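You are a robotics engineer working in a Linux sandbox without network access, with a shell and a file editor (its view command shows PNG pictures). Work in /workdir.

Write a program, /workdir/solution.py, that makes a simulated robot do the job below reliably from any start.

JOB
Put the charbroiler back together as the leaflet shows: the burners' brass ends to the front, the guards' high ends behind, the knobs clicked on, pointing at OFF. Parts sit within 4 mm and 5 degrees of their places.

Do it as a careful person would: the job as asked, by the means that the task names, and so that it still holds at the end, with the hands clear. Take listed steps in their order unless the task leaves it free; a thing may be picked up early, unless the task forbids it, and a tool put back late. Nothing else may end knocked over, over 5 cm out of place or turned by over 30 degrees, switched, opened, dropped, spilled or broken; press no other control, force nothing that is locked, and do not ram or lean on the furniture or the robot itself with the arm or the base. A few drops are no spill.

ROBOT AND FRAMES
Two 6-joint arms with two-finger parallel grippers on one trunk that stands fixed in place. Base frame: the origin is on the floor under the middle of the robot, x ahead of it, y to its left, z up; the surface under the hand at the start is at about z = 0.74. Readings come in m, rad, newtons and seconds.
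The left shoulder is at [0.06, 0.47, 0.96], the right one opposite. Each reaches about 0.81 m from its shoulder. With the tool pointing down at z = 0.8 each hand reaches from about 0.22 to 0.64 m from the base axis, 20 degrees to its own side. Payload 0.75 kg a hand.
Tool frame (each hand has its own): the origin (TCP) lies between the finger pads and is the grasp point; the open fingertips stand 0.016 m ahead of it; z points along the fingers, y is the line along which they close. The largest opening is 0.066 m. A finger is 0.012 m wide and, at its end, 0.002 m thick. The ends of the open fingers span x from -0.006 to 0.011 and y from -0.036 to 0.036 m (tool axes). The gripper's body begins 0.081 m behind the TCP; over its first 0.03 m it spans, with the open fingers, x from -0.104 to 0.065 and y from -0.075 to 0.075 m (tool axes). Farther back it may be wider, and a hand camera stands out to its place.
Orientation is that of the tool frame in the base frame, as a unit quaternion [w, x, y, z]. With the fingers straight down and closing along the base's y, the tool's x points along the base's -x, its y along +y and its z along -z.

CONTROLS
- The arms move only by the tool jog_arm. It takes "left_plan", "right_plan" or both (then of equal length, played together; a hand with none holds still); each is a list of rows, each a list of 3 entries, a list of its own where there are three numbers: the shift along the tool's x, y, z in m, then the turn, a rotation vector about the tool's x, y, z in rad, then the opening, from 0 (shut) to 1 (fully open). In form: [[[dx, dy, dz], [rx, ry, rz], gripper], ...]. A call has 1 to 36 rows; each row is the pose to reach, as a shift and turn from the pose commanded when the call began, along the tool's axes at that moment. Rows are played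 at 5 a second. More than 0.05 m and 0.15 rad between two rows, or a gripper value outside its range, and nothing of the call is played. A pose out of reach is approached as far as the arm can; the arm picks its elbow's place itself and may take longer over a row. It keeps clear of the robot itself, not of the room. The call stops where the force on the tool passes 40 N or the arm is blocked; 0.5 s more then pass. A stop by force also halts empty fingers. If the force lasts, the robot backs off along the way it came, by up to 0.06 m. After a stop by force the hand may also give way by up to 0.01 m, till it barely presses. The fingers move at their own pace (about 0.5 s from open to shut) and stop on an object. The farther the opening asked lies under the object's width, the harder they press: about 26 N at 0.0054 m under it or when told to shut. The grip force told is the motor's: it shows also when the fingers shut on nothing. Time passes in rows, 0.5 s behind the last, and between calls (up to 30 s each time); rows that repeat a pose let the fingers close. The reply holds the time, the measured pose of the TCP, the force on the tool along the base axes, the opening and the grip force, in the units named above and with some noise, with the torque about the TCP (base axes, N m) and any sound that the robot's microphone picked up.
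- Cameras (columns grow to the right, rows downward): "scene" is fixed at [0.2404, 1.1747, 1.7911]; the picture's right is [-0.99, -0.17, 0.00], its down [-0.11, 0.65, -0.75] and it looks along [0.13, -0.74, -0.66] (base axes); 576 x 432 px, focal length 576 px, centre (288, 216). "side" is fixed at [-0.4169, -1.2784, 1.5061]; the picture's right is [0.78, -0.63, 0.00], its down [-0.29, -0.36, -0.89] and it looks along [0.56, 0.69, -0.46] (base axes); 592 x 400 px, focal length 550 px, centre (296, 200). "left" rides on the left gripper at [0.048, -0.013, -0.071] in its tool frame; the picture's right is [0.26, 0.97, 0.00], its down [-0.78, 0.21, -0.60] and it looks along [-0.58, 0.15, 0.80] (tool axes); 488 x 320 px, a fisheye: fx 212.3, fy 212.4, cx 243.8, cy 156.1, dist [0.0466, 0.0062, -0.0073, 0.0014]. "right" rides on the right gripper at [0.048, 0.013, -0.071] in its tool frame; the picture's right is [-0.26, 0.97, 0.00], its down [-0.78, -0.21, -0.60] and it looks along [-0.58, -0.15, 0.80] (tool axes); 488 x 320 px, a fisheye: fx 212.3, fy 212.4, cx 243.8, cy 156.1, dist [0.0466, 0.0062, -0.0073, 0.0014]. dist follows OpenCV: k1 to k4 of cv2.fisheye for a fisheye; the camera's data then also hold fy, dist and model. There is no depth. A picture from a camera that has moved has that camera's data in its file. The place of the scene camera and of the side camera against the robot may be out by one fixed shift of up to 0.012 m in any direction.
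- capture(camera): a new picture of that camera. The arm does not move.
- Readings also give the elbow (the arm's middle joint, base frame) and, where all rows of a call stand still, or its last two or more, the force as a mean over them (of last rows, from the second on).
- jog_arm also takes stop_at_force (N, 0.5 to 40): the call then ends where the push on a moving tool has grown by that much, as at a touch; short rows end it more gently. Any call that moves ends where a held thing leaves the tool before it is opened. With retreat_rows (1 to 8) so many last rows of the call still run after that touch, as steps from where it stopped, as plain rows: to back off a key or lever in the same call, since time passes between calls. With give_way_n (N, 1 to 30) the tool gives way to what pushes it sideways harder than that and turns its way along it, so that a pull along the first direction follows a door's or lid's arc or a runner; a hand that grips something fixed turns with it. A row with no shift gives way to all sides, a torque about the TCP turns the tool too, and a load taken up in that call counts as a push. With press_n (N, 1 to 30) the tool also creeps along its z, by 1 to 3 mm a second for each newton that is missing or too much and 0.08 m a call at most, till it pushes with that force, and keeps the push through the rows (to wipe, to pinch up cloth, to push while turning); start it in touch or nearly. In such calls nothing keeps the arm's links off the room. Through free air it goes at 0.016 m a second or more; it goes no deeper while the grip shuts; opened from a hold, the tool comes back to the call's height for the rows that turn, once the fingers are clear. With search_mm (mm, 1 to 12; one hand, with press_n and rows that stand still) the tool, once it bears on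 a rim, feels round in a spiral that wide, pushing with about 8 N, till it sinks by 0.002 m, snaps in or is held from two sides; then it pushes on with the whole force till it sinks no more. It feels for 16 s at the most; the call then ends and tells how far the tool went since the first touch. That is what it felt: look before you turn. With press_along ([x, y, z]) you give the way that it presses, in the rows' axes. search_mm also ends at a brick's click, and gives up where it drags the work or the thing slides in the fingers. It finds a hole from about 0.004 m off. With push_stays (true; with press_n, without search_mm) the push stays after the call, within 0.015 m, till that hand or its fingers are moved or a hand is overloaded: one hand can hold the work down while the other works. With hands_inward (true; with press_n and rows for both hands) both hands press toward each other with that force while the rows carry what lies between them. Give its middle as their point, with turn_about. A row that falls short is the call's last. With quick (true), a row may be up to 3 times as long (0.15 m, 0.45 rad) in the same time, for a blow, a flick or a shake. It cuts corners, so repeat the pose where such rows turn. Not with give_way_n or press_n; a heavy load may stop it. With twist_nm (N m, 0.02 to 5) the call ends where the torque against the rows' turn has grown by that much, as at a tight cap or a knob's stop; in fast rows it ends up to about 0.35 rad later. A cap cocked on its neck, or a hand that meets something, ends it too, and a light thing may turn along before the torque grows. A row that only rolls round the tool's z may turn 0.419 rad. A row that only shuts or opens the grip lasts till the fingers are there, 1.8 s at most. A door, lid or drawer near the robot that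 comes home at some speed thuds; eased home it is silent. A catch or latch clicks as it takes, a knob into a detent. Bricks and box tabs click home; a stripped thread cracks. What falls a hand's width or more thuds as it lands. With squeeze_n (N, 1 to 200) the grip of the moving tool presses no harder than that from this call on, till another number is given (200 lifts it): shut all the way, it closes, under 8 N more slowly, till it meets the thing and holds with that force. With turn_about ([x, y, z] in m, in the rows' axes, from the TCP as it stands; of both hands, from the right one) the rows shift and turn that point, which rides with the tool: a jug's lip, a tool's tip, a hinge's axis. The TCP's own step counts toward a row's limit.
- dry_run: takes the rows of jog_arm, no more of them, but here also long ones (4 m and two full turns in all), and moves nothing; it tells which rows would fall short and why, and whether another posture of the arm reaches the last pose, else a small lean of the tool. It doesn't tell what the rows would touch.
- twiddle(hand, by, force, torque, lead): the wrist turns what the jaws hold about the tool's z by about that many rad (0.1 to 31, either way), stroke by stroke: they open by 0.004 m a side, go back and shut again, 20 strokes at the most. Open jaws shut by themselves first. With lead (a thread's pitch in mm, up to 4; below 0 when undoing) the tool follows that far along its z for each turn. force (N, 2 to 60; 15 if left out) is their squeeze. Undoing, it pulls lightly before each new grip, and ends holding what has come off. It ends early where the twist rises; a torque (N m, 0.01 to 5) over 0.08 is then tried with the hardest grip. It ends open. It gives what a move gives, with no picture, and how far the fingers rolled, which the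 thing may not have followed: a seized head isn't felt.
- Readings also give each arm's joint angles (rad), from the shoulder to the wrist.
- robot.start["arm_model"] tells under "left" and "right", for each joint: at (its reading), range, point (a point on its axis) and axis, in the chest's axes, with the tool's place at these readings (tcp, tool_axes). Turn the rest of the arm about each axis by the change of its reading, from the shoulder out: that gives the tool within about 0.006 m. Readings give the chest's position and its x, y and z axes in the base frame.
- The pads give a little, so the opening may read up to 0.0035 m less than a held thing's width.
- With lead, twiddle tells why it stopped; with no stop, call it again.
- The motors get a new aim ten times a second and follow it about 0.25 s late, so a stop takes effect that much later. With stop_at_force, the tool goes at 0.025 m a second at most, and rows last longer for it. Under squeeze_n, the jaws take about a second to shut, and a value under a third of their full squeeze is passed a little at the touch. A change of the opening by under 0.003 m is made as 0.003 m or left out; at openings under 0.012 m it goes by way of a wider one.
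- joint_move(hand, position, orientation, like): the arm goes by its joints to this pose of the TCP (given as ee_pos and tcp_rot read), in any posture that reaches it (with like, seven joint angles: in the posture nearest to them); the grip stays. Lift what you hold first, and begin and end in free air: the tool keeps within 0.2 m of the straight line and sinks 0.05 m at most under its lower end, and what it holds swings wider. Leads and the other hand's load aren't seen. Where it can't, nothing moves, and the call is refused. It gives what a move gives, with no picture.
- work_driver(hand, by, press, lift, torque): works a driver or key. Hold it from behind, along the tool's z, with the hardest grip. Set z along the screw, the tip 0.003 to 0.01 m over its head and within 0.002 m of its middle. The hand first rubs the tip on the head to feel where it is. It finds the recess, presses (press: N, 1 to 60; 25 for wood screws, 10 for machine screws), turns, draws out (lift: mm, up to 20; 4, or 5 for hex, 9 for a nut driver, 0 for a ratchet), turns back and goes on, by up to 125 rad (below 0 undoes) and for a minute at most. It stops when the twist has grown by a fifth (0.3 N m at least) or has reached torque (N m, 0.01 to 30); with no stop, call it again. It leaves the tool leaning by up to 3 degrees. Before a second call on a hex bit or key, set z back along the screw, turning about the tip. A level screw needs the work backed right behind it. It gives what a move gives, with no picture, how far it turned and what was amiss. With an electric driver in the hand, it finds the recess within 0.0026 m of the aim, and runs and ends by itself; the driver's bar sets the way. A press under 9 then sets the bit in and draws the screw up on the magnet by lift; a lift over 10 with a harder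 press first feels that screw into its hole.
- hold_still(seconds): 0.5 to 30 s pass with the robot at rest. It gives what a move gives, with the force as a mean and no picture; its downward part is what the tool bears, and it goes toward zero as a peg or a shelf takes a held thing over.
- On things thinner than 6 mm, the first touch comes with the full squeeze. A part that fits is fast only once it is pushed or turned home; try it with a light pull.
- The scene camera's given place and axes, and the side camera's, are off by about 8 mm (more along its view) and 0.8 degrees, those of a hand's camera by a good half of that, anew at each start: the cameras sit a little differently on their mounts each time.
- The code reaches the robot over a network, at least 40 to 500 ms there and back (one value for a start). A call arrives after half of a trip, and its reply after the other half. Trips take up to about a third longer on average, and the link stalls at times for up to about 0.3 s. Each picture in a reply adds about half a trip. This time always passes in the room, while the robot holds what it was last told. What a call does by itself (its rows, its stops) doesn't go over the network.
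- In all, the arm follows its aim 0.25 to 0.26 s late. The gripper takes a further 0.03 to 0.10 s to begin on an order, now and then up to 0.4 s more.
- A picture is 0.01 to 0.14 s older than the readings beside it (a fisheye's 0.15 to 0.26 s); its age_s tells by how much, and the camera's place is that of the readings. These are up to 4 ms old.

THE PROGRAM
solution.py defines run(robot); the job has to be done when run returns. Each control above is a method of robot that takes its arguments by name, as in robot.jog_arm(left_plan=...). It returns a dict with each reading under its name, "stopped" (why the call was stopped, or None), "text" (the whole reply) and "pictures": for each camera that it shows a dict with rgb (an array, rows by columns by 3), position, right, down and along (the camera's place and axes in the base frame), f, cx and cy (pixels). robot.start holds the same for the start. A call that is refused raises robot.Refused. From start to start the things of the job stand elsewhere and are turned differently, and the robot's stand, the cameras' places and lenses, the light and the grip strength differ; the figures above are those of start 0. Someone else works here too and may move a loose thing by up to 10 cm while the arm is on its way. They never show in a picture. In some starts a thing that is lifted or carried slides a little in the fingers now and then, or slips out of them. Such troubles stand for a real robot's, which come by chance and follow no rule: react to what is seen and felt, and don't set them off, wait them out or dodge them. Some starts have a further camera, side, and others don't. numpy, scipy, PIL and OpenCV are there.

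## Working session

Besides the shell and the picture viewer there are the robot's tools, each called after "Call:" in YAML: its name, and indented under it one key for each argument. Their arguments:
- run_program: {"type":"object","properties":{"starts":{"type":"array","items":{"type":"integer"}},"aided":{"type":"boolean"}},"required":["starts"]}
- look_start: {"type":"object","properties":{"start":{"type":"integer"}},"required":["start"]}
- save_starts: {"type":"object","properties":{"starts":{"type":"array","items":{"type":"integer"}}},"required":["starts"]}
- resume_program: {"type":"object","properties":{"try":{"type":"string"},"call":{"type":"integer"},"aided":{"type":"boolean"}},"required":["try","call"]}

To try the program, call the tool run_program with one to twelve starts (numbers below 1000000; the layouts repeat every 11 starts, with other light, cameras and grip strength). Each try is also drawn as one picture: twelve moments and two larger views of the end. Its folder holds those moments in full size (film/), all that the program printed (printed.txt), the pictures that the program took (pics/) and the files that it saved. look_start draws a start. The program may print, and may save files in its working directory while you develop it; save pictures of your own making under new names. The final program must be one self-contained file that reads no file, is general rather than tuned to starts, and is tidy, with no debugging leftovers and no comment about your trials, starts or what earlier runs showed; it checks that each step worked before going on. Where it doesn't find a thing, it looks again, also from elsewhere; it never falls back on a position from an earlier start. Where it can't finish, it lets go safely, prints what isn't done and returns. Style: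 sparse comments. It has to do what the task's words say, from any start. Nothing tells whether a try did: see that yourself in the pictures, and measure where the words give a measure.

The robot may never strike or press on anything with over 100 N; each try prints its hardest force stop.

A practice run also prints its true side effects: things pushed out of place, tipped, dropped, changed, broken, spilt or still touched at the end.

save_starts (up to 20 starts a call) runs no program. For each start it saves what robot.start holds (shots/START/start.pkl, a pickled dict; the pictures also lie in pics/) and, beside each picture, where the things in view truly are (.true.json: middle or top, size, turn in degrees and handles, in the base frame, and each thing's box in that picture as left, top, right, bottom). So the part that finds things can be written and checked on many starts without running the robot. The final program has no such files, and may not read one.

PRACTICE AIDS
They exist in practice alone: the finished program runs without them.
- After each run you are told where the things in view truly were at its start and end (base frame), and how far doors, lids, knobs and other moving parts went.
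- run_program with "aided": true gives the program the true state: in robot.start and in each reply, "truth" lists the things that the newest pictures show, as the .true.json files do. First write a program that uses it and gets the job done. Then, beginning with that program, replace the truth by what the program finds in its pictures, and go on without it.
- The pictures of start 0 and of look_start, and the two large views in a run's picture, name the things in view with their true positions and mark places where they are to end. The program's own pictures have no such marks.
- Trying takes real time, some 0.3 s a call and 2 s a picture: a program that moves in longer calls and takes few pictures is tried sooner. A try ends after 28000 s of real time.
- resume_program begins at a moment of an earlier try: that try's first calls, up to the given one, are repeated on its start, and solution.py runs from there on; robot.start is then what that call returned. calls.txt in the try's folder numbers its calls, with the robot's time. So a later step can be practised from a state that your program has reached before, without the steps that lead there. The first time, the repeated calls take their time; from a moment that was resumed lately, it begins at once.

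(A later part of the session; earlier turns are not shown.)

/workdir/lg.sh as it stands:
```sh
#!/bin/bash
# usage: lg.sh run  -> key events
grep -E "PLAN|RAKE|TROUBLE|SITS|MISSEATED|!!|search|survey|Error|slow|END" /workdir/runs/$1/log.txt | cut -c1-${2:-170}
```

```bash
cd /workdir && cat src/g_plan.py
```

```text
# ---------------------------------------------------------------- planning

def strain(q):
    """How awkward postures are: stretched out, or near a joint's limit."""
    near = np.maximum(1 - np.minimum(q - LOWEST, HIGHEST - q) / (0.3, 0.2, 0.3, 0.3, 0.45, 0.3), 0)
    stretched = np.maximum(ELBOW_SET + 0.95 - q[..., 2], 0) / 0.4
    return np.where(allowed(q, -0.06), 2 * (near ** 2).sum(-1) + 3 * stretched ** 2, np.inf)


def rolled(angle, height):
    return frame(height * UP) @ frame(R=rx(angle)) @ frame(-height * UP)


class Stance:
    """One way to have a part at a spot: by which arm and grasp, how wide the fingers open there
    and how far above it the hand moves freely."""

    def __init__(self, spot, pose, arm, grasp, width):
        self.spot, self.pose, self.arm, self.grasp, self.width = spot, pose, arm, grasp, width
        self.opening = self.hover = None
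        self.leeway = [0, 0]

    def find_leeway(self, bench):
        """How far the hand has room and strength to pitch its load either way."""
        arm = self.arm
        for k, side in enumerate(SIDES):
            for pitch in side * np.array([1, 2, 3, 4.5, 6]) * DEG:
                q = arm.joints(self.pose @ frame(2 * MM * UP, ry(pitch)) @ self.grasp)
                feasible = allowed(q, 0.04) and (arm.can_lift(q) or abs(pitch) < 2.5 * DEG)
                if not feasible or bench.room(arm, q, self.width, arm.part, reach=MM) < -MM:
                    break
                self.leeway[k] = pitch

    def eased(self, pose):
        """The given pose of the load, but for its roll and any swing that the hand cannot undo."""
        slip = self.grasp @ self.arm.held
        pitch = untwist(inv(self.pose) @ pose @ inv(slip))[4]
        return pose @ frame(R=ry(np.clip(pitch, *self.leeway) - pitch) @ rx(untwist(slip)[3]))

    def approach(self, kind, height):
        """The part's pose on its way down to here."""
        berth = self.spot.axes @ kind.berths[self.spot.seat] if self.spot.seat is not None and height > 26 * MM else 0
        return shifted(self.pose, height * UP + berth)

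    def rate(self, bench, part, slack):
        """Works out opening and hover, and tells how risky the stance is. With slack the hand may graze things."""
        arm, tool, seated = self.arm, self.pose @ self.grasp, self.spot.seat is not None
        postures = arm.joints(np.array([shifted(tool, h * MM * way_out(tool)) for h in (0, 12, 30)]))
        if not allowed(postures).all():
            return np.inf
        margin = 0.5 * MM - slack
        for gap in np.array([2.5, 3.5, 5] if part.kind is GRATE else [2.5, 3.5, 5, 7]) * MM:
            opening, room = min(self.width + 2 * gap, FULL_OPENING), gap
            for k, q in enumerate(postures):
                room = min(room, bench.room(arm, q, opening, part, reach=room) + (2.5 * MM if k == 0 else 0))
                if room <= margin:
                    break
            if room <= margin:
                break
            margin, self.opening = room, opening
        if self.opening is None:
            return np.inf
        raised = self.pose[2, 3] - self.spot.pose[2, 3]
        need = 6 * MM if seated else bench.gap(carry(self.pose, part.kind.points) + 12 * MM * UP, part, 8 * MM) - 2 * MM
        for hover in (part.kind.gates[0] + 14 * MM - raised if seated else 50 * MM) + np.arange(7) * 12 * MM:
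            q = arm.joints(self.approach(part.kind, hover) @ self.grasp)
            if allowed(q) and bench.room(arm, q, self.opening, part, inv(self.grasp), 7 * MM) > need - slack:
                self.hover = hover
                return (max(4 * MM - margin, 0) / (2 * MM)) ** 2
        return np.inf


class Spot:
    """A place where a part may rest, with the cost of each way to lie there, arm and grasp."""

    def __init__(self, bench, weight, pose, ways, grasps, widths, seat=None):
        self.arms, self.pose, self.grasps, self.widths, self.seat = bench.arms, pose, grasps, widths, seat
        self.poses, self.axes = np.array([pose @ T for T, _ in ways]), bench.body[:3, :3]
        tools = self.poses[:, None] @ grasps
        own = np.array([np.broadcast_to(cost, len(grasps)) for _, cost in ways])
        own = np.where(self.blocked(bench.body, tools), np.inf, own)
        postures = np.stack([arm.joints(tools) for arm in self.arms], 1)
        self.cost = strain(postures) + own[:, None]
        self.least = self.cost.min(0)
        self.postures = np.take_along_axis(postures, self.cost.argmin(0)[None, ..., None], 0)[0]
        self.weak = effort(self.postures, weight) > np.array([[arm.stall - 0.002] for arm in self.arms])
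        self.stances = {}

    def leg(self, onward):
        """Costs of carrying the part on from here. An arm too weak to lift it can only reach farther out,
        and has little height for turning it round."""
        change = onward.postures - self.postures
        rise = np.maximum(-change[..., 1], 0)
        stuck = (rise > 0.07) | (self.pose[2, 3] < TABLE + 0.02)
        toil = np.where(stuck, np.inf, 1 + (rise / 0.025) ** 2 + 5 * (np.abs(change[..., 5]) > 2.8))
        return self.least + onward.least + np.where(self.weak, toil, 0)

    @staticmethod
    def blocked(body, tools):
        """A quick test for a hand in the robot's stand or in a side of the firebox."""
        corners = np.c_[HAND_CORNERS, np.ones(len(HAND_CORNERS))].T
        x, y, z = np.moveaxis((tools @ corners)[..., :3, :], -2, 0)
        stand = (x < STAND[0] + 10 * MM) & (np.abs(y) < STAND[1]) & (z < STAND[2] + 10 * MM)
        x, y, z = np.moveaxis((inv(body) @ tools @ corners)[..., :3, :], -2, 0) / MM
        wall = (np.abs(x) < 135) & (np.abs(y) > INNER - 2) & (np.abs(y) < OUTER + 2) & (z < WALL_TOP + 2)
        return (stand | wall).any(-1)

    def stance(self, bench, part, slack, arm, grasp):
        """The best stance for an arm and grasp, or None if checking it has changed its cost."""
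        key = self.cost[:, arm, grasp].argmin(), arm, grasp
        if key not in self.stances:
            self.stances[key] = Stance(self, self.poses[key[0]], self.arms[arm], self.grasps[grasp], self.widths[grasp])
            risk = self.stances[key].rate(bench, part, slack)
            if risk:
                self.cost[key] += risk
                self.least[arm, grasp] = self.cost[:, arm, grasp].min()
                return None
        return self.stances[key]


class Plan:
    """The cheapest way to bring a part to one of the given seats, directly or by way of a resting place.
    Without seats, the cheapest way to set it down."""
    RELAY, LIMIT = 2.5, 25

    def __init__(self, bench, part, seats, slack=0.0):
        self.bench, self.part = bench, part
        kind, arms = part.kind, bench.arms
        holder = next((arm for arm in arms if arm.part is part), None)
        grasps, widths, costs = kind.grasps, kind.widths, kind.grasp_costs
        if holder:
            grasps, widths = np.array([inv(holder.held), *grasps]), np.r_[holder.width, widths]
            costs = np.r_[0, costs]
        shunned = {False: np.zeros((len(arms), len(grasps))), True: np.zeros((len(arms), len(grasps)))}
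        for arm, grasp, seating in part.spoilt:
            alike = norm((grasps - grasp)[:, :3] / (0.5, 0.5, 0.5, 20 * MM), axis=(1, 2)) < 1
            for key in shunned if seating is None else [seating]:
                shunned[key][arms.index(arm)] += 3 * alike
        spot = lambda pose, ways, seat=None: Spot(bench, kind.weight, pose, ways, grasps, widths, seat)
        touch = carry(kind.grasps[len(kind.grasps) // 2], FINGERTIP)[2] + 4 * MM
        start = spot(part.pose, [(rolled(t, touch), self.tilt_cost(t, widths)) for t in kind.tilts])
        if holder:
            start.least[:] = np.inf
            start.least[arms.index(holder), 0] = 0
            start.postures[:], start.weak[:] = holder.q, not holder.can_lift(holder.q)
        ends = [spot(bench.body @ kind.seats[k], self.ways_in(), k) for k in seats]
        relays = [spot(pose, [(np.eye(4), self.RELAY / 2 + cost)]) for pose, cost in self.shelves()]
        if holder and part.home is not None:
            relays.append(spot(part.home, [(np.eye(4), self.RELAY)]))
        routes = [(start, end) for end in ends or relays] + [(start, relay, end) for relay in relays for end in ends]
        self.cost, self.steps = np.inf, []
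        queue = [(0, k) for k in range(len(routes))]
        while queue:
            spots = routes[queue[0][1]]
            legs = [a.leg(b) + costs + shunned[b.seat is not None] for a, b in zip(spots, spots[1:])]
            cost = sum(leg.min() for leg in legs)
            if cost > self.LIMIT + 6 * slack / MM:
                heapq.heappop(queue)
            elif cost > queue[0][0]:
                heapq.heapreplace(queue, (cost, queue[0][1]))
            else:
                choices = [np.unravel_index(leg.argmin(), leg.shape) for leg in legs]
                wanted = [(s, c) for k, c in enumerate(choices) for s in spots[k:k + 2]][bool(holder):]
                if all(s.stance(bench, part, slack, *c) for s, c in wanted[::-1]):
                    self.cost, self.steps = cost, [s.stance(bench, part, slack, *c) for s, c in wanted]
                    break

    @staticmethod
    def tilt_cost(tilt, widths):
        return np.where(widths * abs(tilt) > 13 * MM, np.inf, (tilt * (widths + 40 * MM) / (11 * MM)) ** 2)

    def ways_in(self):
        kind, ways = self.part.kind, []
        for turn, (roll, shift, height) in itertools.product(kind.turns, kind.askew):
            T = frame((0, shift, 0), rx(roll)) @ turn
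            cost = (roll / (9 * DEG)) ** 2 + (height / (10 * MM)) ** 2 + (height > 7 * MM)
            ways.append((shifted(T, (height - carry(T, kind.shape.corners)[:, 2].min()) * UP), cost))
        return ways

    def shelves(self):
        kind = self.part.kind
        places = both_ways((50,) if kind is KNOB else (0, 35, 70))
        for y, yaw in itertools.product(places, range(0, 360, 90) if kind is KNOB else (90, 270)):
            pose = self.bench.body @ flat(kind.shelf, y * MM, yaw * DEG, LEDGE * MM)
            if self.bench.gap(carry(pose, kind.points) + 4 * MM * UP, self.part, 4 * MM) > 2 * MM:
                yield pose, (y / 70) ** 2 / 2


class Rake:
    """A way to draw a part that lies too far off or too near. Lengthwise it is gripped, if the hand reaches so far.
    Sideways the fingertips are set behind an edge of it: open ones keep it straight, shut ones reach farther."""
    OPEN = [(56 * MM, 0, offset) for offset in (0, -15, 15)]
    SHUT = [(0, yaw, offset) for offset in (0, -40, 40, -80, 80) for yaw in (0, -20, 20)]

    def __init__(self, bench, part):
        self.bench, self.part = bench, part
        self.arm = min(bench.arms, key=lambda arm: norm(arm.shoulder - part.pose[:3, 3]))
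        self.points = part.points() + 2 * MM * UP
        self.spare = bench.gap(self.points, part, 14 * MM) - MM
        if self.across(np.zeros(3)):
            return
        for length in sorted(both_ways(range(3, 37, 3)), key=abs):
            way = [part.pose[:3, 0] * 0.01 * k * np.sign(length) for k in range(abs(length) + 1)]
            near = self.awkward(way[-1]) < min(0.02, self.awkward(0) - 0.01)
            if all(map(self.free, way)) and (near or self.across(way[-1])) and self.tow(way):
                return
        self.tools = []

    def places(self, way):
        return [shifted(self.part.pose, step) for step in way[:-1:3] + way[-1:]]

    def tow(self, way):
        kind, places = self.part.kind, self.places(way)
        holds, opening = kind.tows, min(kind.tow_width + 14 * MM, FULL_OPENING)
        levers = (holds @ PADS)[:, 0, 3] * (0.3 + abs(unit(way[-1] - way[0]) @ self.part.pose[:3, 1]))
        costs = np.mean([strain(self.arm.joints(place @ holds)) for place in places], 0)
        costs += 3 * (1 + holds[:, 2, 2]) + (levers / 0.04) ** 2
        order = np.argsort(costs + (2 + 8 * self.part.balks) * holds[:, 2, 1] ** 2)
        for k in order[costs[order] < 7][:200]:
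            tools = np.array(places) @ holds[k]
            rooms = (self.bench.room(self.arm, q, opening, self.part, reach=3 * MM) for q in self.arm.joints(tools))
            if all(room > 2.5 * MM for room in rooms):
                # Slanted fingers ride up on the part unless they bear down a little.
                tools[1:, 2, 3] -= 9 * MM * abs(holds[k, 2, 1])
                self.tools, self.shift, self.opening, self.gripping = list(tools), way[-1], opening, True
                return True
        return False

    def free(self, shift):
        return self.bench.gap(self.points + shift, self.part, 14 * MM) > self.spare

    def awkward(self, shift):
        place = self.part.pose[:3, 3] + shift
        easy = 0.42 if self.part.kind is GRATE else 0.55
        return max(norm((place - self.arm.shoulder)[:2]) - easy, 0) + max(0.31 - place[0], 0)

    def across(self, start):
        ways = []
        for side, slant in itertools.product(SIDES, both_ways((0, 15, 30))):
            step, way = self.part.pose[:3, :3] @ rz(slant * DEG) @ (0, side * 0.01, 0), [start]
            while self.awkward(way[-1] + step) < self.awkward(way[-1]) and self.free(way[-1] + step):
                way.append(way[-1] + step)
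            if self.awkward(way[-1]) < min(0.06, self.awkward(0) - 0.01):
                ways.append((self.awkward(way[-1]) + abs(slant) / 3000, side, way))
        ways.sort(key=lambda w: w[0])
        hooking = self.part.kind is RADIANT
        return (any(self.tow(way[:count]) for count in ((40,) if hooking else (40, 22, 15, 9)) for _, _, way in ways)
                or hooking and any(self.choose(way, side, self.OPEN) for _, side, way in ways)
                or hooking and any(self.choose(way[:6], side, self.SHUT) for _, side, way in ways))

    def choose(self, way, side, styles):
        places = self.places(way)
        for opening, yaw, offset in styles:
            hooks = [frame((offset * MM, 0, 0)) @ self.hooks(side, opening, yaw + turn) for turn in (90, 270)]
            self.tools = min((self.follow(places, poses, opening) for poses in hooks), key=lambda f: f[0])[1]
            if self.tools:
                self.shift, self.opening, self.gripping = way[-1], opening, False
                return True
        return False

    def hooks(self, side, opening, yaw):
        """Tool poses with the fingertips just behind the part, one for each lean."""
        shape, fingers, poses = self.part.kind.shape, np.vstack(fingers_at(opening, FINGER_EDGES)), []
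        for lean in range(-45, 46, 3):
            R = rz(yaw * DEG) @ ry(lean * DEG) @ DOWN
            x, y, z = R @ fingers[fingers[:, 2] > 14.5 * MM].T
            pose = frame((-x.mean(), -side * (shape.high[1] + 3.5 * MM + (y * side).max()), 5 * MM - z.min()), R)
            if shape.distance(carry(pose, np.vstack([*fingers_at(opening), PALM_POINTS]))).min() > -4 * MM:
                poses.append(pose)
        return np.array(poses)

    def follow(self, places, hooks, opening):
        total, tools = 0, []
        for place in places:
            postures = self.arm.joints(place @ hooks)
            costs = strain(postures) + 40 * (1 + hooks[:, 2, 2])
            clear = (k for k in np.argsort(costs) if costs[k] < np.inf
                     and self.bench.room(self.arm, postures[k], opening, self.part, reach=4 * MM) > 2.5 * MM)
            k = next(clear, None)
            if k is None:
                return np.inf, []
            total, tools = total + costs[k], tools + [place @ hooks[k]]
        return total, tools


def find_route(bench, arm, goal, margin=20 * MM):
    """Joint angles that take the hand and its load to the goal, up and over what is in the way."""
    room = lambda q, reach: bench.room(arm, q, arm.opening, arm.part, arm.held, reach)
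    stop = lambda q: (q, arm.tool(q)[:3, 3], room(q, margin) - 1.5 * MM)

    def free(a, b, widening=0.15):
        length = arm.stride(a[0], b[0])
        if b[0][1] < a[0][1] - 0.004 and not (arm.can_lift(a[0]) and arm.can_lift(b[0])):
            return False
        spans = [(0, length)]
        for low, high in spans:
            middle = (low + high) / 2
            q = a[0] + (b[0] - a[0]) * middle / max(length, MM)
            place = arm.tool(q)[:3, 3]
            need = min(margin, *(least + widening * norm(place - p) for _, p, least in (a, b)))
            spare = room(q, need + 30 * MM) - need
            if spare < 0:
                return False
            step = max(spare, 5 * MM)
            spans += [span for span in ((low, middle - step), (middle + step, high)) if span[0] < span[1]]
        return True

    def ladder(q, climbing):
        rungs = [stop(q)]
        for _ in range(8):
            last, tool = rungs[-1][0], shifted(arm.tool(rungs[-1][0]), 30 * MM * UP)
            wrist = tool[:3, 3] - HAND * tool[:3, 2] - arm.shoulder
            q = arm.joints(shifted(tool, -unit(wrist) * max(norm(wrist) - 0.585, 0)))
            if (q[1] < last[1]) == climbing and not (arm.can_lift(last) and arm.can_lift(q)):
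                q = with_shoulder(last, last[1], 30 * MM)
            rung = stop(q)
            if not allowed(q, 0.1) or not 0.01 < np.abs(q - last).max() < 1 or rung[2] < min(rungs[0][2], 4 * MM):
                break
            if not (free(rungs[-1], rung, 0) if climbing else free(rung, rungs[-1], 0)):
                break
            rungs.append(rung)
        return rungs

    def drawn_in(q):
        return stop(np.r_[q[0], 0.1, 1.4, q[3:]])

    if goal[1] < arm.q[1] and not arm.can_lift(arm.q):
        goal = with_shoulder(goal, arm.q[1], 0)
    if free(stop(arm.q), stop(goal)):
        return [goal]
    out, back = ladder(arm.q, True), ladder(goal, False)
    pairs = sorted(itertools.product(range(len(out)), range(len(back))), key=sum)
    for shares in ((), (0.5,), (0, 1)):
        for i, j in pairs:
            hubs = [drawn_in(out[i][0] + (back[j][0] - out[i][0]) * share) for share in shares]
            stops = [out[i], *hubs, back[j]]
            if all(hub[2] > 0.8 * margin for hub in hubs) and all(map(free, stops, stops[1:])):
                # Stopping twice at a corner keeps the arm from cutting it.
                return [q for q, _, _ in out[1:i + 1] + stops[i == 0:] + back[:j + 1][::-1]]
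    if margin > 10 * MM:
        return find_route(bench, arm, goal, margin / 2)
    rng = np.random.default_rng(int(1e4 * norm(arm.q)))
    for _ in range(400):
        i, j = rng.integers(len(out)), rng.integers(len(back))
        shares = np.clip(rng.uniform(-0.5, 1.5, 6), 0, 1)
        hub = stop(out[i][0] + (back[j][0] - out[i][0]) * shares + rng.normal(0, (0.2, 0, 0.1, 0, 0.15, 0)))
        if allowed(hub[0]) and hub[2] > 0.8 * margin and free(out[i], hub) and free(hub, back[j]):
            return [q for q, _, _ in out[1:i + 1] + [hub, hub] + back[:j + 1][::-1]]
    raise Halted(f'the {arm.hand} arm has no clear way')


def viewpoints(bench, arm, part):
    """Postures near the present one, first those from which the camera would place a part's ends best."""
    tool, shape, rated = arm.tool(), part.kind.shape, []
    pic = Picture(bench.robot.start['pictures'][arm.hand])
    bench.hide_fingers(pic, arm)
    axes = rz(yaw_of(tool))
    ends = np.vstack([adjoint(frame(-end))[:3] for end in part.kind.ends(np.eye(4))])
    for away, aside, up, tip in itertools.product((0, 60, 120), (0, -70, 70), (0, 50), (0, -15, 15)):
        q = arm.joints(shifted(tool, axes @ (away, aside, up) * MM) @ frame(R=ry(tip * DEG)))
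        if allowed(q, -0.05) and bench.room(arm, q, arm.opening) > 12 * MM:
            into = inv(arm.camera(q))
            edges = Edges(pic, shape, into @ part.pose, [(BODY, into @ bench.body)], spacing=8)
            if len(edges) > 15:
                info = edges.J.T @ (edges.J * edges.weights(0, np.full(len(edges), 0.3), 1)[:, None])
                doubt = np.trace(ends @ np.linalg.inv(info + np.linalg.inv(spread(5, 3))) @ ends.T) ** 0.5
                rated.append((doubt / MM + 0.1 * strain(q) + arm.stride(arm.q, q), q))
    chosen = []
    for _, q in sorted(rated, key=lambda r: r[0]):
        if all(norm(arm.camera(q)[:3, 3] - arm.camera(other)[:3, 3]) > 55 * MM for other in chosen):
            chosen.append(q)
    return chosen or [arm.q]


def side_view(bench, arm, part):
    """A posture, to the arm's own side of a part, from which its camera sees the part's whole length."""
    target, choices = carry(part.pose, (part.kind.shape.low + part.kind.shape.high) / 2), []
    for yaw, lean, distance in itertools.product((-90, -75, -60), (43, 33), (0.35, 0.41)):
        turn = rz(yaw * arm.side * DEG)
        R = turn @ ry(-lean * DEG) @ DOWN
        camera = target + distance * turn @ ry(-(lean + 12) * DEG) @ UP
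        q = arm.joints(frame(camera - R @ arm.mount[:3, 3], R))
        if allowed(q) and bench.room(arm, q, arm.opening) > 20 * MM:
            choices.append((strain(q) + (yaw + 90) / 30 + (43 - lean) / 10 + 10 * distance, q))
    return min(choices, key=lambda choice: choice[0], default=(0, arm.q))[1]
```

```bash
cd /workdir && cat src/e_arm.py; ./lg.sh 032_start52 170 | head -70
```

```text
# ---------------------------------------------------------------- the arms

UPPER_ARM, ELBOW_SET, FOREARM, HAND = 0.3059, 0.196, 0.3, 0.1997
LOWEST = np.array([-2.0, -1.1, ELBOW_SET + 0.3, -2.8, 0.26, -2.85])
HIGHEST = np.array([2.0, 1.265, 2.8, 2.8, 2.05, 2.85])
FAST, SLOW = 32 * MM, 5 * MM
FULL_SQUEEZE = 200
CAMERA_MOUNT = {'left': frame((0.048, -0.0128, -0.071), rot((-0.5433, -0.4199, 1.2654))),
                'right': frame((0.048, 0.0128, -0.0702), rot((-0.4481, -0.5832, 1.7606)))}


def chain(q):
    """Tool pose from the shoulder, the elbow and wrist, and the tool's twist per joint."""
    turned = rz(q[0])
    fore = turned @ ry(q[1] + q[2])
    rolled = fore @ rz(q[3])
    R = rolled @ ry(q[4]) @ rz(q[5])
    elbow = turned @ ry(q[1] + ELBOW_SET)[:, 2] * UPPER_ARM
    wrist = elbow + fore[:, 2] * FOREARM
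    axes = np.array([(0, 0, 1), turned[:, 1], turned[:, 1], fore[:, 2], rolled[:, 1], R[:, 2]])
    return frame(wrist + R[:, 2] * HAND, R), np.array([elbow, wrist]), axes


def jacobian(q):
    T, (elbow, wrist), axes = chain(q)
    levers = T[:3, 3] - np.array([0 * elbow, 0 * elbow, elbow, wrist, wrist, wrist])
    return np.c_[np.cross(axes, levers) @ T[:3, :3], axes @ T[:3, :3]].T


def unchain(T):
    """Joint angles for tool poses from the shoulder; beyond reach the elbow comes out straight."""
    x, y, z = np.moveaxis(T[..., :3, 3] - T[..., :3, 2] * HAND, -1, 0)
    pan, r = np.arctan2(y, x), np.hypot(x, y)
    bend = np.arccos(np.clip((r * r + z * z - UPPER_ARM ** 2 - FOREARM ** 2) / (2 * UPPER_ARM * FOREARM), -1, 1))
    lift = np.arctan2(r, z) - np.arctan2(FOREARM * np.sin(bend), UPPER_ARM + FOREARM * np.cos(bend))
    c, s, cf, sf = np.cos(pan), np.sin(pan), np.cos(lift + bend), np.sin(lift + bend)
    rows = np.array([[c * cf, s * cf, -sf], [-s, c, 0 * c], [c * sf, s * sf, cf]])
    W = np.moveaxis(rows, (0, 1), (-2, -1)) @ T[..., :3, :3]
    return np.stack([pan, lift - ELBOW_SET, bend + ELBOW_SET, np.arctan2(W[..., 1, 2], W[..., 0, 2]),
                     np.arccos(np.clip(W[..., 2, 2], -1, 1)), np.arctan2(W[..., 2, 1], -W[..., 2, 0])], -1)


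def allowed(q, slack=0.0):
    return ((q > LOWEST - slack) & (q < HIGHEST + slack)).all(-1)


def way_out(tool):
    """The steepest way that keeps the fingers on their own sides of a part."""
    return unit(UP - tool[:3, 1] * tool[2, 1])


def effort(q, weight):
    """How far the shoulder must trail its command in order to rise with a load."""
    fore = q[..., 1] + q[..., 2]
    wrist = UPPER_ARM * np.sin(q[..., 1] + ELBOW_SET) + FOREARM * np.sin(fore)
    hand = HAND * (np.sin(fore) * np.cos(q[..., 4]) + np.cos(fore) * np.cos(q[..., 3]) * np.sin(q[..., 4]))
    return 0.0428 + 0.09 * (wrist - 0.45) + 0.0091 * weight * (wrist + hand)


def with_shoulder(q, angle, height):
    """The posture with the shoulder at a given angle, the wrist at a height above its own and the hand's bearing kept."""
    T, (_, wrist), _ = chain(q)
    drop = wrist[2] + height - UPPER_ARM * np.cos(angle + ELBOW_SET)
    elbow = max(np.arccos(np.clip(drop / FOREARM, -1, 1)) - angle, LOWEST[2] - 0.05)
    wrist = chain(np.r_[q[0], angle, elbow, q[3:]])[1][1]
    return unchain(frame(wrist + HAND * T[:3, 2], T[:3, :3]))


class Play:
    """How far the joints rest from their command: sag, and friction against the last motion."""
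    JERK = np.array([1.2, 2, 2.7, 3, 3, 3]) * 1e-3

    def __init__(self):
        self.values = 1e-3 * np.array([[0, 0, 0, 2.3, 0, 0], [23, 60, 6.6, 19.4, 29, 2.5], [5, 0, 4, 7, 0, 1],
                                       [0, 0, 20, 3, 0, 0], [0, 0, 20, 4, 0, 0], [0, 0, 0, 3, 0, 0]])
        doubt = 1e-3 * np.array([[2, 3, 0, 1, 2, 0], [6, 15, 1, 3, 8, 0.7], [8, 15, 3, 2, 4, 2],
                                 [3, 3, 15, 1, 1, 0], [6, 6, 15, 1, 1, 0], [3, 3, 0, 1, 1, 0]])
        self.cov = np.array([np.diag(d ** 2) for d in doubt])
        self.side, self.weight = np.zeros(6), 0.0

    def terms(self, q, side):
        far = UPPER_ARM * np.sin(q[1] + ELBOW_SET) + FOREARM * np.sin(q[1] + q[2]) - 0.45
        load = -self.weight * chain(q)[0][2, :3] @ jacobian(q)[:3]
        return np.c_[np.ones(6), np.full(6, far), load, -side, -side * far, -side * np.abs(load)]

    def offset(self, q, side):
        return (self.terms(q, side) * self.values).sum(1)

    def unsettle(self, milliradians):
        """Lets the sag drift, and the friction a little."""
        self.cov[:, 0, 0] += np.square(1e-3 * np.asarray(milliradians))
        self.cov[:, 3, 3] += np.square(0.25e-3 * np.asarray(milliradians))

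    def learn(self, q, command, sliding):
        h = self.terms(q, self.side)
        gain = np.einsum('jab,jb->ja', self.cov, h) * sliding[:, None]
        stretched = np.array([0, 1, 2, 0, 1, 0]) * 1.2e-3 / max(q[2] - ELBOW_SET, 0.2)
        total = (gain * h).sum(1) + (0.8 * self.JERK) ** 2 + stretched ** 2
        self.values += gain * ((q - command - (h * self.values).sum(1)) / total)[:, None]
        self.cov -= gain[:, :, None] * gain[:, None] / total[:, None, None]


class Halted(Exception):
    """A step did not go as planned."""


class Missing(Halted):
    """A part cannot be found."""


class Lost(Halted):
    """A part is not where it was thought to be."""

    def __init__(self, part, how):
        super().__init__(f'a {part.kind.name} {how}')
        self.part = part


class Arm:
    """One arm. q holds joint readings; tool and camera give where these truly put the hand."""
    DOUBT = np.r_[25 * MM, 25 * MM, 5 * MM, np.array([0.4, 0.4, 2, 0.8, 0.8, 2.5, 2.5, 2.5]) * DEG,
                  np.full(3, 1.2 * MM), np.full(3, 0.2 * DEG)]
    SCATTER = spread(0.6, 0.17)
    SUBSETS = np.array(list(itertools.product((False, True), repeat=6)))

    def __init__(self, robot, hand):
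        self.robot, self.hand = robot, hand
        self.side = 1 if hand == 'left' else -1
        self.shoulder = np.array([0.06, 0.47 * self.side, 0.96])
        self.mount = CAMERA_MOUNT[hand]
        self.forget()
        self.play, self.stall = Play(), 0.071
        self.hold(None)
        self.read(robot.start)
        self.grip, self.squeeze = 1.0, FULL_SQUEEZE
        self.command, self.adrift = self.reading, True

    def read(self, reply):
        value = lambda name: np.array(reply[f'{self.hand}_{name}'], float)
        turn = Rotation.from_quat(np.roll(value('tcp_rot'), -1)).as_matrix()
        self.reading, self.angles = frame(value('ee_pos') - self.shoulder, turn), value('joint angles')
        q = self.angles[[0, 1, 3, 4, 5, 6]] * (-self.side, 1, 1, -self.side, 1, -self.side)
        J, miss = jacobian(q)[:3], (inv(chain(q)[0]) @ self.reading)[:3, 3]
        self.q = q + J.T @ np.linalg.solve(J @ J.T + 0.1 * np.eye(3), miss)
        self.opening = float(value('gripper_width'))
        if self.part:
            self.part.pose = self.tool() @ self.held

    # where the hand truly is

    def forget(self):
        self.errors, self.cov, self.sights = np.zeros(17), np.diag(self.DOUBT ** 2), []
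        self.local = np.zeros(6)

    def base(self, errors):
        return frame(self.shoulder + errors[:3], rot((errors[3], errors[4], 0)))

    def modelled(self, q, errors):
        return self.base(errors) @ chain(q + errors[5:11])[0] @ self.mount @ twist(errors[11:])

    def slopes(self, q, errors):
        camera = self.modelled(q, errors)
        from_base = adjoint(inv(camera) @ self.base(errors))[:, :5]
        return np.c_[from_base, adjoint(inv(self.mount)) @ jacobian(q + errors[5:11]), np.eye(6)]

    def camera(self, q=None):
        return self.modelled(self.q if q is None else q, self.errors) @ twist(self.local)

    def tool(self, q=None):
        return self.camera(q) @ inv(self.mount)

    def joints(self, tools):
        end = self.mount @ twist(self.errors[11:]) @ twist(self.local) @ inv(self.mount)
        return unchain(inv(self.base(self.errors)) @ tools @ inv(end)) - self.errors[5:11]

    def forearm(self, q):
        elbow, wrist = carry(self.base(self.errors), chain(q + self.errors[5:11])[1])
        return np.linspace(elbow, wrist, 9)

    def camera_cov(self):
        H = self.slopes(self.q, self.errors)
        return H @ self.cov @ H.T + self.SCATTER

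    def calibrate(self, camera, info):
        """Takes in where a picture of the body has shown the camera to be."""
        noise = np.linalg.inv(info + np.linalg.inv(spread(100, 30)))
        self.sights.append((self.q, camera, np.linalg.inv(noise + self.SCATTER)))
        for _ in range(3 if len(self.sights) < 4 else 1):
            H, g = np.diag(self.DOUBT ** -2), -self.errors / self.DOUBT ** 2
            for q, seen, weight in self.sights:
                miss, J = untwist(inv(self.modelled(q, self.errors)) @ seen), self.slopes(q, self.errors)
                trust = 1 / (1 + miss @ weight @ miss / 25) if len(self.sights) > 3 else 1
                H, g = H + trust * J.T @ weight @ J, g + trust * J.T @ weight @ miss
            self.cov = np.linalg.inv(H)
            self.errors = self.errors + self.cov @ g
        self.local = 0.8 * self.SCATTER @ weight @ untwist(inv(self.modelled(self.q, self.errors)) @ camera)

    def hold(self, part, held=None, width=None):
        self.part, self.held, self.taken, self.width, self.load_support = part, held, held, width, 0.6
        self.pivot = part and PADS @ frame(R=ry(np.arctan2(-held[0, 2], -held[2, 2])))
        self.play.weight = part.kind.weight if part else 0.0
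        self.play.unsettle([0, 3, 3, 1, 2, 0])

    def slip(self):
        """How the load has moved since it was taken: about the pads, with z down."""
        return untwist(inv(self.pivot) @ self.held @ inv(self.taken) @ self.pivot)

    def slipped(self, slip):
        return self.pivot @ twist(slip) @ inv(self.pivot) @ self.taken

    def wrenched(self):
        """Whether something turns the load so hard that it pries the fingers apart."""
        return self.opening > self.width + 2.5 * MM

    # moving

    def can_lift(self, q):
        """Far out, the shoulder can hold and lower a heavy part but not raise it."""
        return effort(q, self.play.weight) < self.stall

    def rest_command(self):
        self.play.side = np.zeros(6)
        return chain(np.clip(self.q - self.play.offset(self.q, self.play.side), LOWEST, HIGHEST))[0]

    def anchor(self):
        """In free air, makes the commanded pose known again."""
        if self.adrift:
            goal = self.rest_command()
            turn = np.roll(Rotation.from_matrix(goal[:3, :3]).as_quat(), 1)
            try:
                reply = self.robot.joint_move(hand=self.hand, position=(goal[:3, 3] + self.shoulder).tolist(),
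                                              orientation=turn.tolist(), like=self.angles.tolist())
            except self.robot.Refused:
                return
            self.read(reply)
            self.command, self.adrift = goal, bool(reply['stopped'])
            self.play.unsettle([3, 8, 8, 3, 3, 3])

    def send(self, poses, **options):
        steps = [untwist(inv(self.command) @ T).tolist() for T in poses]
        reply = self.robot.jog_arm(**{self.hand + '_plan': [[s[:3], s[3:], self.grip] for s in steps]}, **options)
        self.command = poses[-1]
        self.read(reply)
        pressing = 'press_n' in options
        short = not pressing and any(words in reply['text'] for words in ('out of reach', "robot's body", 'short by'))
        if reply['stopped'] or short or pressing:
            self.command, self.adrift = self.rest_command(), True
            self.play.unsettle([5, 15, 10, 5, 5, 5])
        if self.part and ('left the tool' in str(reply['stopped']) or self.opening < max(self.width - 6 * MM, MM)):
            raise Lost(self.part, 'slipped out of the fingers')
        if short or reply['stopped'] and not pressing:
            raise Halted(f'the {self.hand} arm ' + ('met something' if reply['stopped'] else 'fell short'))
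        return reply

    def set_fingers(self, opening, squeeze=FULL_SQUEEZE):
        options = {} if squeeze == self.squeeze else {'squeeze_n': squeeze}
        self.grip, self.squeeze = float(np.clip(opening / FULL_OPENING, 0, 1)), squeeze
        self.send([self.command] * 3, **options)

    @staticmethod
    def stride(a, b):
        """Length of a move, with turns counted as the way of a point 0.31 m out."""
        twists = np.array([jacobian(q) @ (b - a) for q in (a, (a + b) / 2, b)])
        return max(norm(twists[:, :3], axis=1).max(), 0.31 * norm(twists[:, 3:], axis=1).max(), 0.2 * np.abs(b - a).max())

    def move(self, path, pace=FAST, touching=False):
        """Takes the joints through the given angles. A joint that is to rest gets a command in the middle of its play."""
        play, rows, travel = self.play, [], 0.0
        last, q = unchain(self.command), self.q
        for goal in path:
            start, step, side = q, goal - q, np.sign(goal - q)
            eased = last + 0.8 * (play.offset(q, play.side) - play.offset(q, 0 * side))
            pace_here = pace if min(q[2], goal[2]) > ELBOW_SET + 0.6 else min(pace, FAST / 2)
            parts = int(np.ceil(self.stride(q, goal) / pace_here - 0.1)) or 1
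            for share in np.arange(0 if pace < FAST and (side != play.side)[:3].any() else 1, parts + 1) / parts:
                q = start + step * share
                command = np.where(side == 0, eased, q - play.offset(q, side))
                command[2] = max(command[2], ELBOW_SET + 0.2)
                count = int(self.stride(last, command) / (40 * MM if pace == FAST else 8 * MM)) + 1
                rows += [chain(last + (command - last) * k / count)[0] for k in range(1, count + 1)]
                last = command
            play.side, travel = side, travel + norm(step)
        play.unsettle(np.array([0.6, 1.5, 1.5, 0.8, 1.2, 0.7]) * (0.7 + 2.5 * min(travel, 1.5)))
        self.local = self.local * np.exp(-travel ** 2)
        rows.append(rows[-1])
        for first in range(0, len(rows), 36):
            self.send(rows[first:first + 36])
        if self.part and not self.adrift and side[1] < 0 and self.q[1] - q[1] > 0.012 and self.q[1] - last[1] > 0.082:
            self.stall = min(self.stall, effort(self.q, play.weight) - 0.002)
        elif pace < FAST:
            done = (self.q - start) * side
            play.learn(self.q, last, done > np.maximum(0.7 * np.abs(step), 2e-3) if touching else (side != 0) & (done > -2e-3))

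    def heave(self):
        """Tries the shoulder alone where it may be too weak to rise; a rise of the whole arm would then end in a dip."""
        if self.part and self.can_lift(self.q) and effort(self.q, self.play.weight) > self.stall - 0.008:
            self.move([self.q - (0, 0.035, 0, 0, 0, 0)], SLOW)
            if not self.can_lift(self.q):
                raise Halted(f'the {self.hand} arm cannot lift a {self.part.kind.name} here')

    def rise(self, height, tool=None):
        """Takes the hand up from a pose, as steeply as it can reach."""
        tool = self.tool() if tool is None else tool
        ways = (unit((1 - share) * way_out(tool) - share * tool[:3, 2]) for share in (0, 0.25, 0.5, 0.75, 1))
        goals = (shifted(tool, height * way) for way in ways)
        self.creep(next((goal for goal in goals if allowed(self.joints(goal), 0.05)), tool), touching=True)

    def trimmed(self, goal, point, upright):
        """Joint angles toward a tool pose; a joint stays put where moving it would do more harm than good."""
        wanted = self.joints(goal)
        if not allowed(wanted, 0.08):
            raise Halted(f'the {self.hand} arm cannot reach')
        step = wanted - self.q
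        A = np.array([1, 1, upright, 0.04, 0.04, 0.1])[:, None] * adjoint(inv(frame(point)) @ goal) @ jacobian(wanted)
        best, least, strong = self.q, np.inf, self.can_lift(self.q)
        for moving in self.SUBSETS:
            B = A[:, moving]
            change = np.zeros(6)
            change[moving] = step[moving] + np.linalg.solve(B.T @ B + 4e-4 * np.eye(moving.sum()), B.T @ A @ (step * ~moving))
            jerk = self.play.JERK * np.where(change * self.play.side > 0, 0.8, 1.0) * moving
            cost = norm(A @ (change - step)) ** 2 + norm(A * jerk) ** 2 + 4e-4 * norm(change - step) ** 2
            if cost < least and (strong or change[1] >= 0):
                best, least = self.q + change, cost
        return best

    def creep(self, goal, point=None, upright=1.0, tolerance=np.inf, touching=False):
        """A short exact move that brings a point of the hand or its load to where the goal has it."""
        point = goal[:3, 3] if point is None else point
        for _ in range(4):
            q = self.trimmed(goal, point, upright)
            if (q == self.q).all():
                return
            self.move([q], SLOW, touching)
            miss = untwist(inv(frame(point)) @ self.tool() @ inv(goal) @ frame(point))
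            if norm(miss * (1, 1, upright / 2, 0.02, 0.02, 0.1)) < tolerance:
                return
   0 RAKE grate (array([-338.,   36.,    0.]), 0.026000000000000002, True) [44, 44, 44, 44, 44, 44, 44, 44, 44, 44, 44, 44, 44]
  10 !! jog_arm stopped in row 15 (right hand): the held thing left the tool; the commanded pose is now the measured one right joints allow a turn about the tool's z of: 
  13 PLAN grate [ 757. -309.  740.] cost inf 0.0s seat None 
  13 RAKE grate (array([-288.,   37.,    0.]), 0.026000000000000002, True) [39, 39, 39, 39, 39, 39, 39, 39, 39, 39, 39]
  22 !! jog_arm stopped in row 15 (right hand): the held thing left the tool; the commanded pose is now the measured one right joints allow a turn about the tool's z of: 
  25 PLAN grate [ 753. -308.  740.] cost inf 0.0s seat None 
  25 RAKE grate (array([-298.,   36.,    0.]), 0.026000000000000002, True) [39, 39, 39, 39, 39, 39, 39, 39, 39, 39, 39]
  34 !! jog_arm stopped in row 9 (right hand): the held thing left the tool; the commanded pose is now the measured one right joints allow a turn about the tool's z of: [
  37 PLAN grate [ 758. -306.  740.] cost inf 0.1s seat None 
  37 RAKE grate (array([-268.,   35.,    0.]), 0.026000000000000002, True) [39, 39, 39, 39, 39, 39, 39, 39, 39, 39]
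  46 !! jog_arm stopped in row 12 (right hand): the held thing left the tool; the commanded pose is now the measured one right joints allow a turn about the tool's z of: 
  49 PLAN grate [ 761. -305.  740.] cost inf 0.0s seat None 
  49 RAKE grate (array([-4., 30.,  0.]), 0.026000000000000002, True) [37, 37]
  63 PLAN grate [ 763. -283.  740.] cost inf 0.1s seat None 
  63 RAKE grate (array([-267.,  -39.,    0.]), 0.026000000000000002, True) [47, 47, 47, 47, 47, 47, 47, 47, 47, 47]
  71 !! jog_arm stopped in row 11 (right hand): the held thing left the tool; the commanded pose is now the measured one right joints allow a turn about the tool's z of: 
  74 PLAN grate [ 762. -285.  740.] cost inf 0.0s seat None 
  74 RAKE grate (array([-267.,  -37.,    0.]), 0.026000000000000002, True) [44, 44, 44, 44, 44, 44, 44, 44, 44, 44]
  83 !! jog_arm stopped in row 12 (right hand): the held thing left the tool; the commanded pose is now the measured one right joints allow a turn about the tool's z of: 
  86 PLAN grate [ 760. -285.  740.] cost inf 0.1s seat None 
  86 RAKE grate (array([-267.,  -38.,    0.]), 0.026000000000000002, True) [42, 42, 42, 42, 42, 42, 42, 42, 42, 42]
  96 !! jog_arm stopped in row 12 (right hand): the held thing left the tool; the commanded pose is now the measured one right joints allow a turn about the tool's z of: 
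  99 PLAN grate [ 763. -286.  740.] cost inf 0.1s seat None 
  99 RAKE grate (array([  4., -30.,  -0.]), 0.026000000000000002, True) [37, 37]
 111 PLAN grate [ 765. -297.  740.] cost inf 0.0s seat None 
 111 RAKE grate (array([  5., -30.,  -0.]), 0.026000000000000002, True) [37, 37]
 121 PLAN grate [ 771. -313.  740.] cost inf 0.1s seat None 
 121 RAKE grate (array([-339.,   27.,    0.]), 0.026000000000000002, True) [44, 44, 44, 44, 44, 44, 44, 44, 44, 44, 44, 44, 44]
 130 !! jog_arm stopped in row 8 (right hand): the held thing left the tool; the commanded pose is now the measured one right joints allow a turn about the tool's z of: [
 133 PLAN grate [ 776. -313.  740.] cost inf 0.1s seat None 
 133 RAKE grate (array([-348.,   33.,    0.]), 0.026000000000000002, True) [44, 44, 44, 44, 44, 44, 44, 44, 44, 44, 44, 44, 44]
 143 !! jog_arm stopped in row 12 (right hand): the held thing left the tool; the commanded pose is now the measured one right joints allow a turn about the tool's z of: 
 146 PLAN grate [ 777. -312.  740.] cost inf 0.1s seat None 
 146 RAKE grate (array([-348.,   33.,    0.]), 0.026000000000000002, True) [44, 44, 44, 44, 44, 44, 44, 44, 44, 44, 44, 44, 44]
 157 !! jog_arm stopped in row 10 (right hand): the held thing left the tool; the commanded pose is now the measured one right joints allow a turn about the tool's z of: 
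 160 PLAN grate [ 783. -311.  740.] cost inf 0.1s seat None 
 160 RAKE grate (array([-349.,   27.,    0.]), 0.026000000000000002, True) [50, 50, 50, 50, 50, 50, 50, 50, 50, 50, 50, 50, 50]
 169 !! jog_arm stopped in row 10 (right hand): the held thing left the tool; the commanded pose is now the measured one right joints allow a turn about the tool's z of: 
 172 PLAN grate [ 783. -311.  740.] cost inf 0.1s seat None 
 172 RAKE grate (array([-349.,   29.,    0.]), 0.026000000000000002, True) [50, 50, 50, 50, 50, 50, 50, 50, 50, 50, 50, 50, 50]
 181 !! jog_arm stopped in row 9 (right hand): the held thing left the tool; the commanded pose is now the measured one right joints allow a turn about the tool's z of: [
 184 PLAN grate [ 785. -311.  740.] cost inf 0.1s seat None 
 184 RAKE grate (array([-359.,   31.,    0.]), 0.026000000000000002, True) [50, 50, 50, 50, 50, 50, 50, 50, 50, 50, 50, 50, 50]
 192 !! jog_arm stopped in row 8 (right hand): the held thing left the tool; the commanded pose is now the measured one right joints allow a turn about the tool's z of: [
 195 PLAN grate [ 791. -310.  740.] cost inf 0.1s seat None 
 195 RAKE grate (array([-359.,   30.,    0.]), 0.026000000000000002, True) [50, 50, 50, 50, 50, 50, 50, 50, 50, 50, 50, 50, 50]
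 204 !! jog_arm stopped in row 10 (right hand): the held thing left the tool; the commanded pose is now the measured one right joints allow a turn about the tool's z of: 
 207 PLAN grate [ 793. -309.  740.] cost inf 0.1s seat None 
 207 RAKE grate None []
 207 PLAN grate [ 793. -309.  740.] cost inf 0.1s seat None 
 207 PLAN grate [ 793. -309.  740.] cost inf 0.1s seat None 
 207 TROUBLE no grate can be taken
 208 PLAN grate [ 793. -309.  740.] cost inf 0.1s seat None 
 208 RAKE grate None []
 208 PLAN grate [ 793. -309.  740.] cost inf 0.0s seat None 
 208 PLAN grate [ 793. -309.  740.] cost inf 0.0s seat None 
 208 TROUBLE no grate can be taken
 209 PLAN grate [ 793. -309.  740.] cost inf 0.0s seat None 
 209 RAKE grate None []
 209 PLAN grate [ 793. -309.  740.] cost inf 0.0s seat None 
 209 PLAN grate [ 793. -309.  740.] cost inf 0.0s seat None 
 209 TROUBLE no grate can be taken
 210 PLAN grate [ 793. -309.  740.] cost inf 0.1s seat None 
 210 RAKE grate None []
 210 PLAN grate [ 793. -309.  740.] cost inf 0.1s seat None 
 210 PLAN grate [ 793. -309.  740.] cost inf 0.1s seat None 
 210 TROUBLE no grate can be taken
 211 PLAN grate [ 793. -309.  740.] cost inf 0.1s seat None 
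 211 RAKE grate None []
 211 PLAN grate [ 793. -309.  740.] cost inf 0.1s seat None 
```

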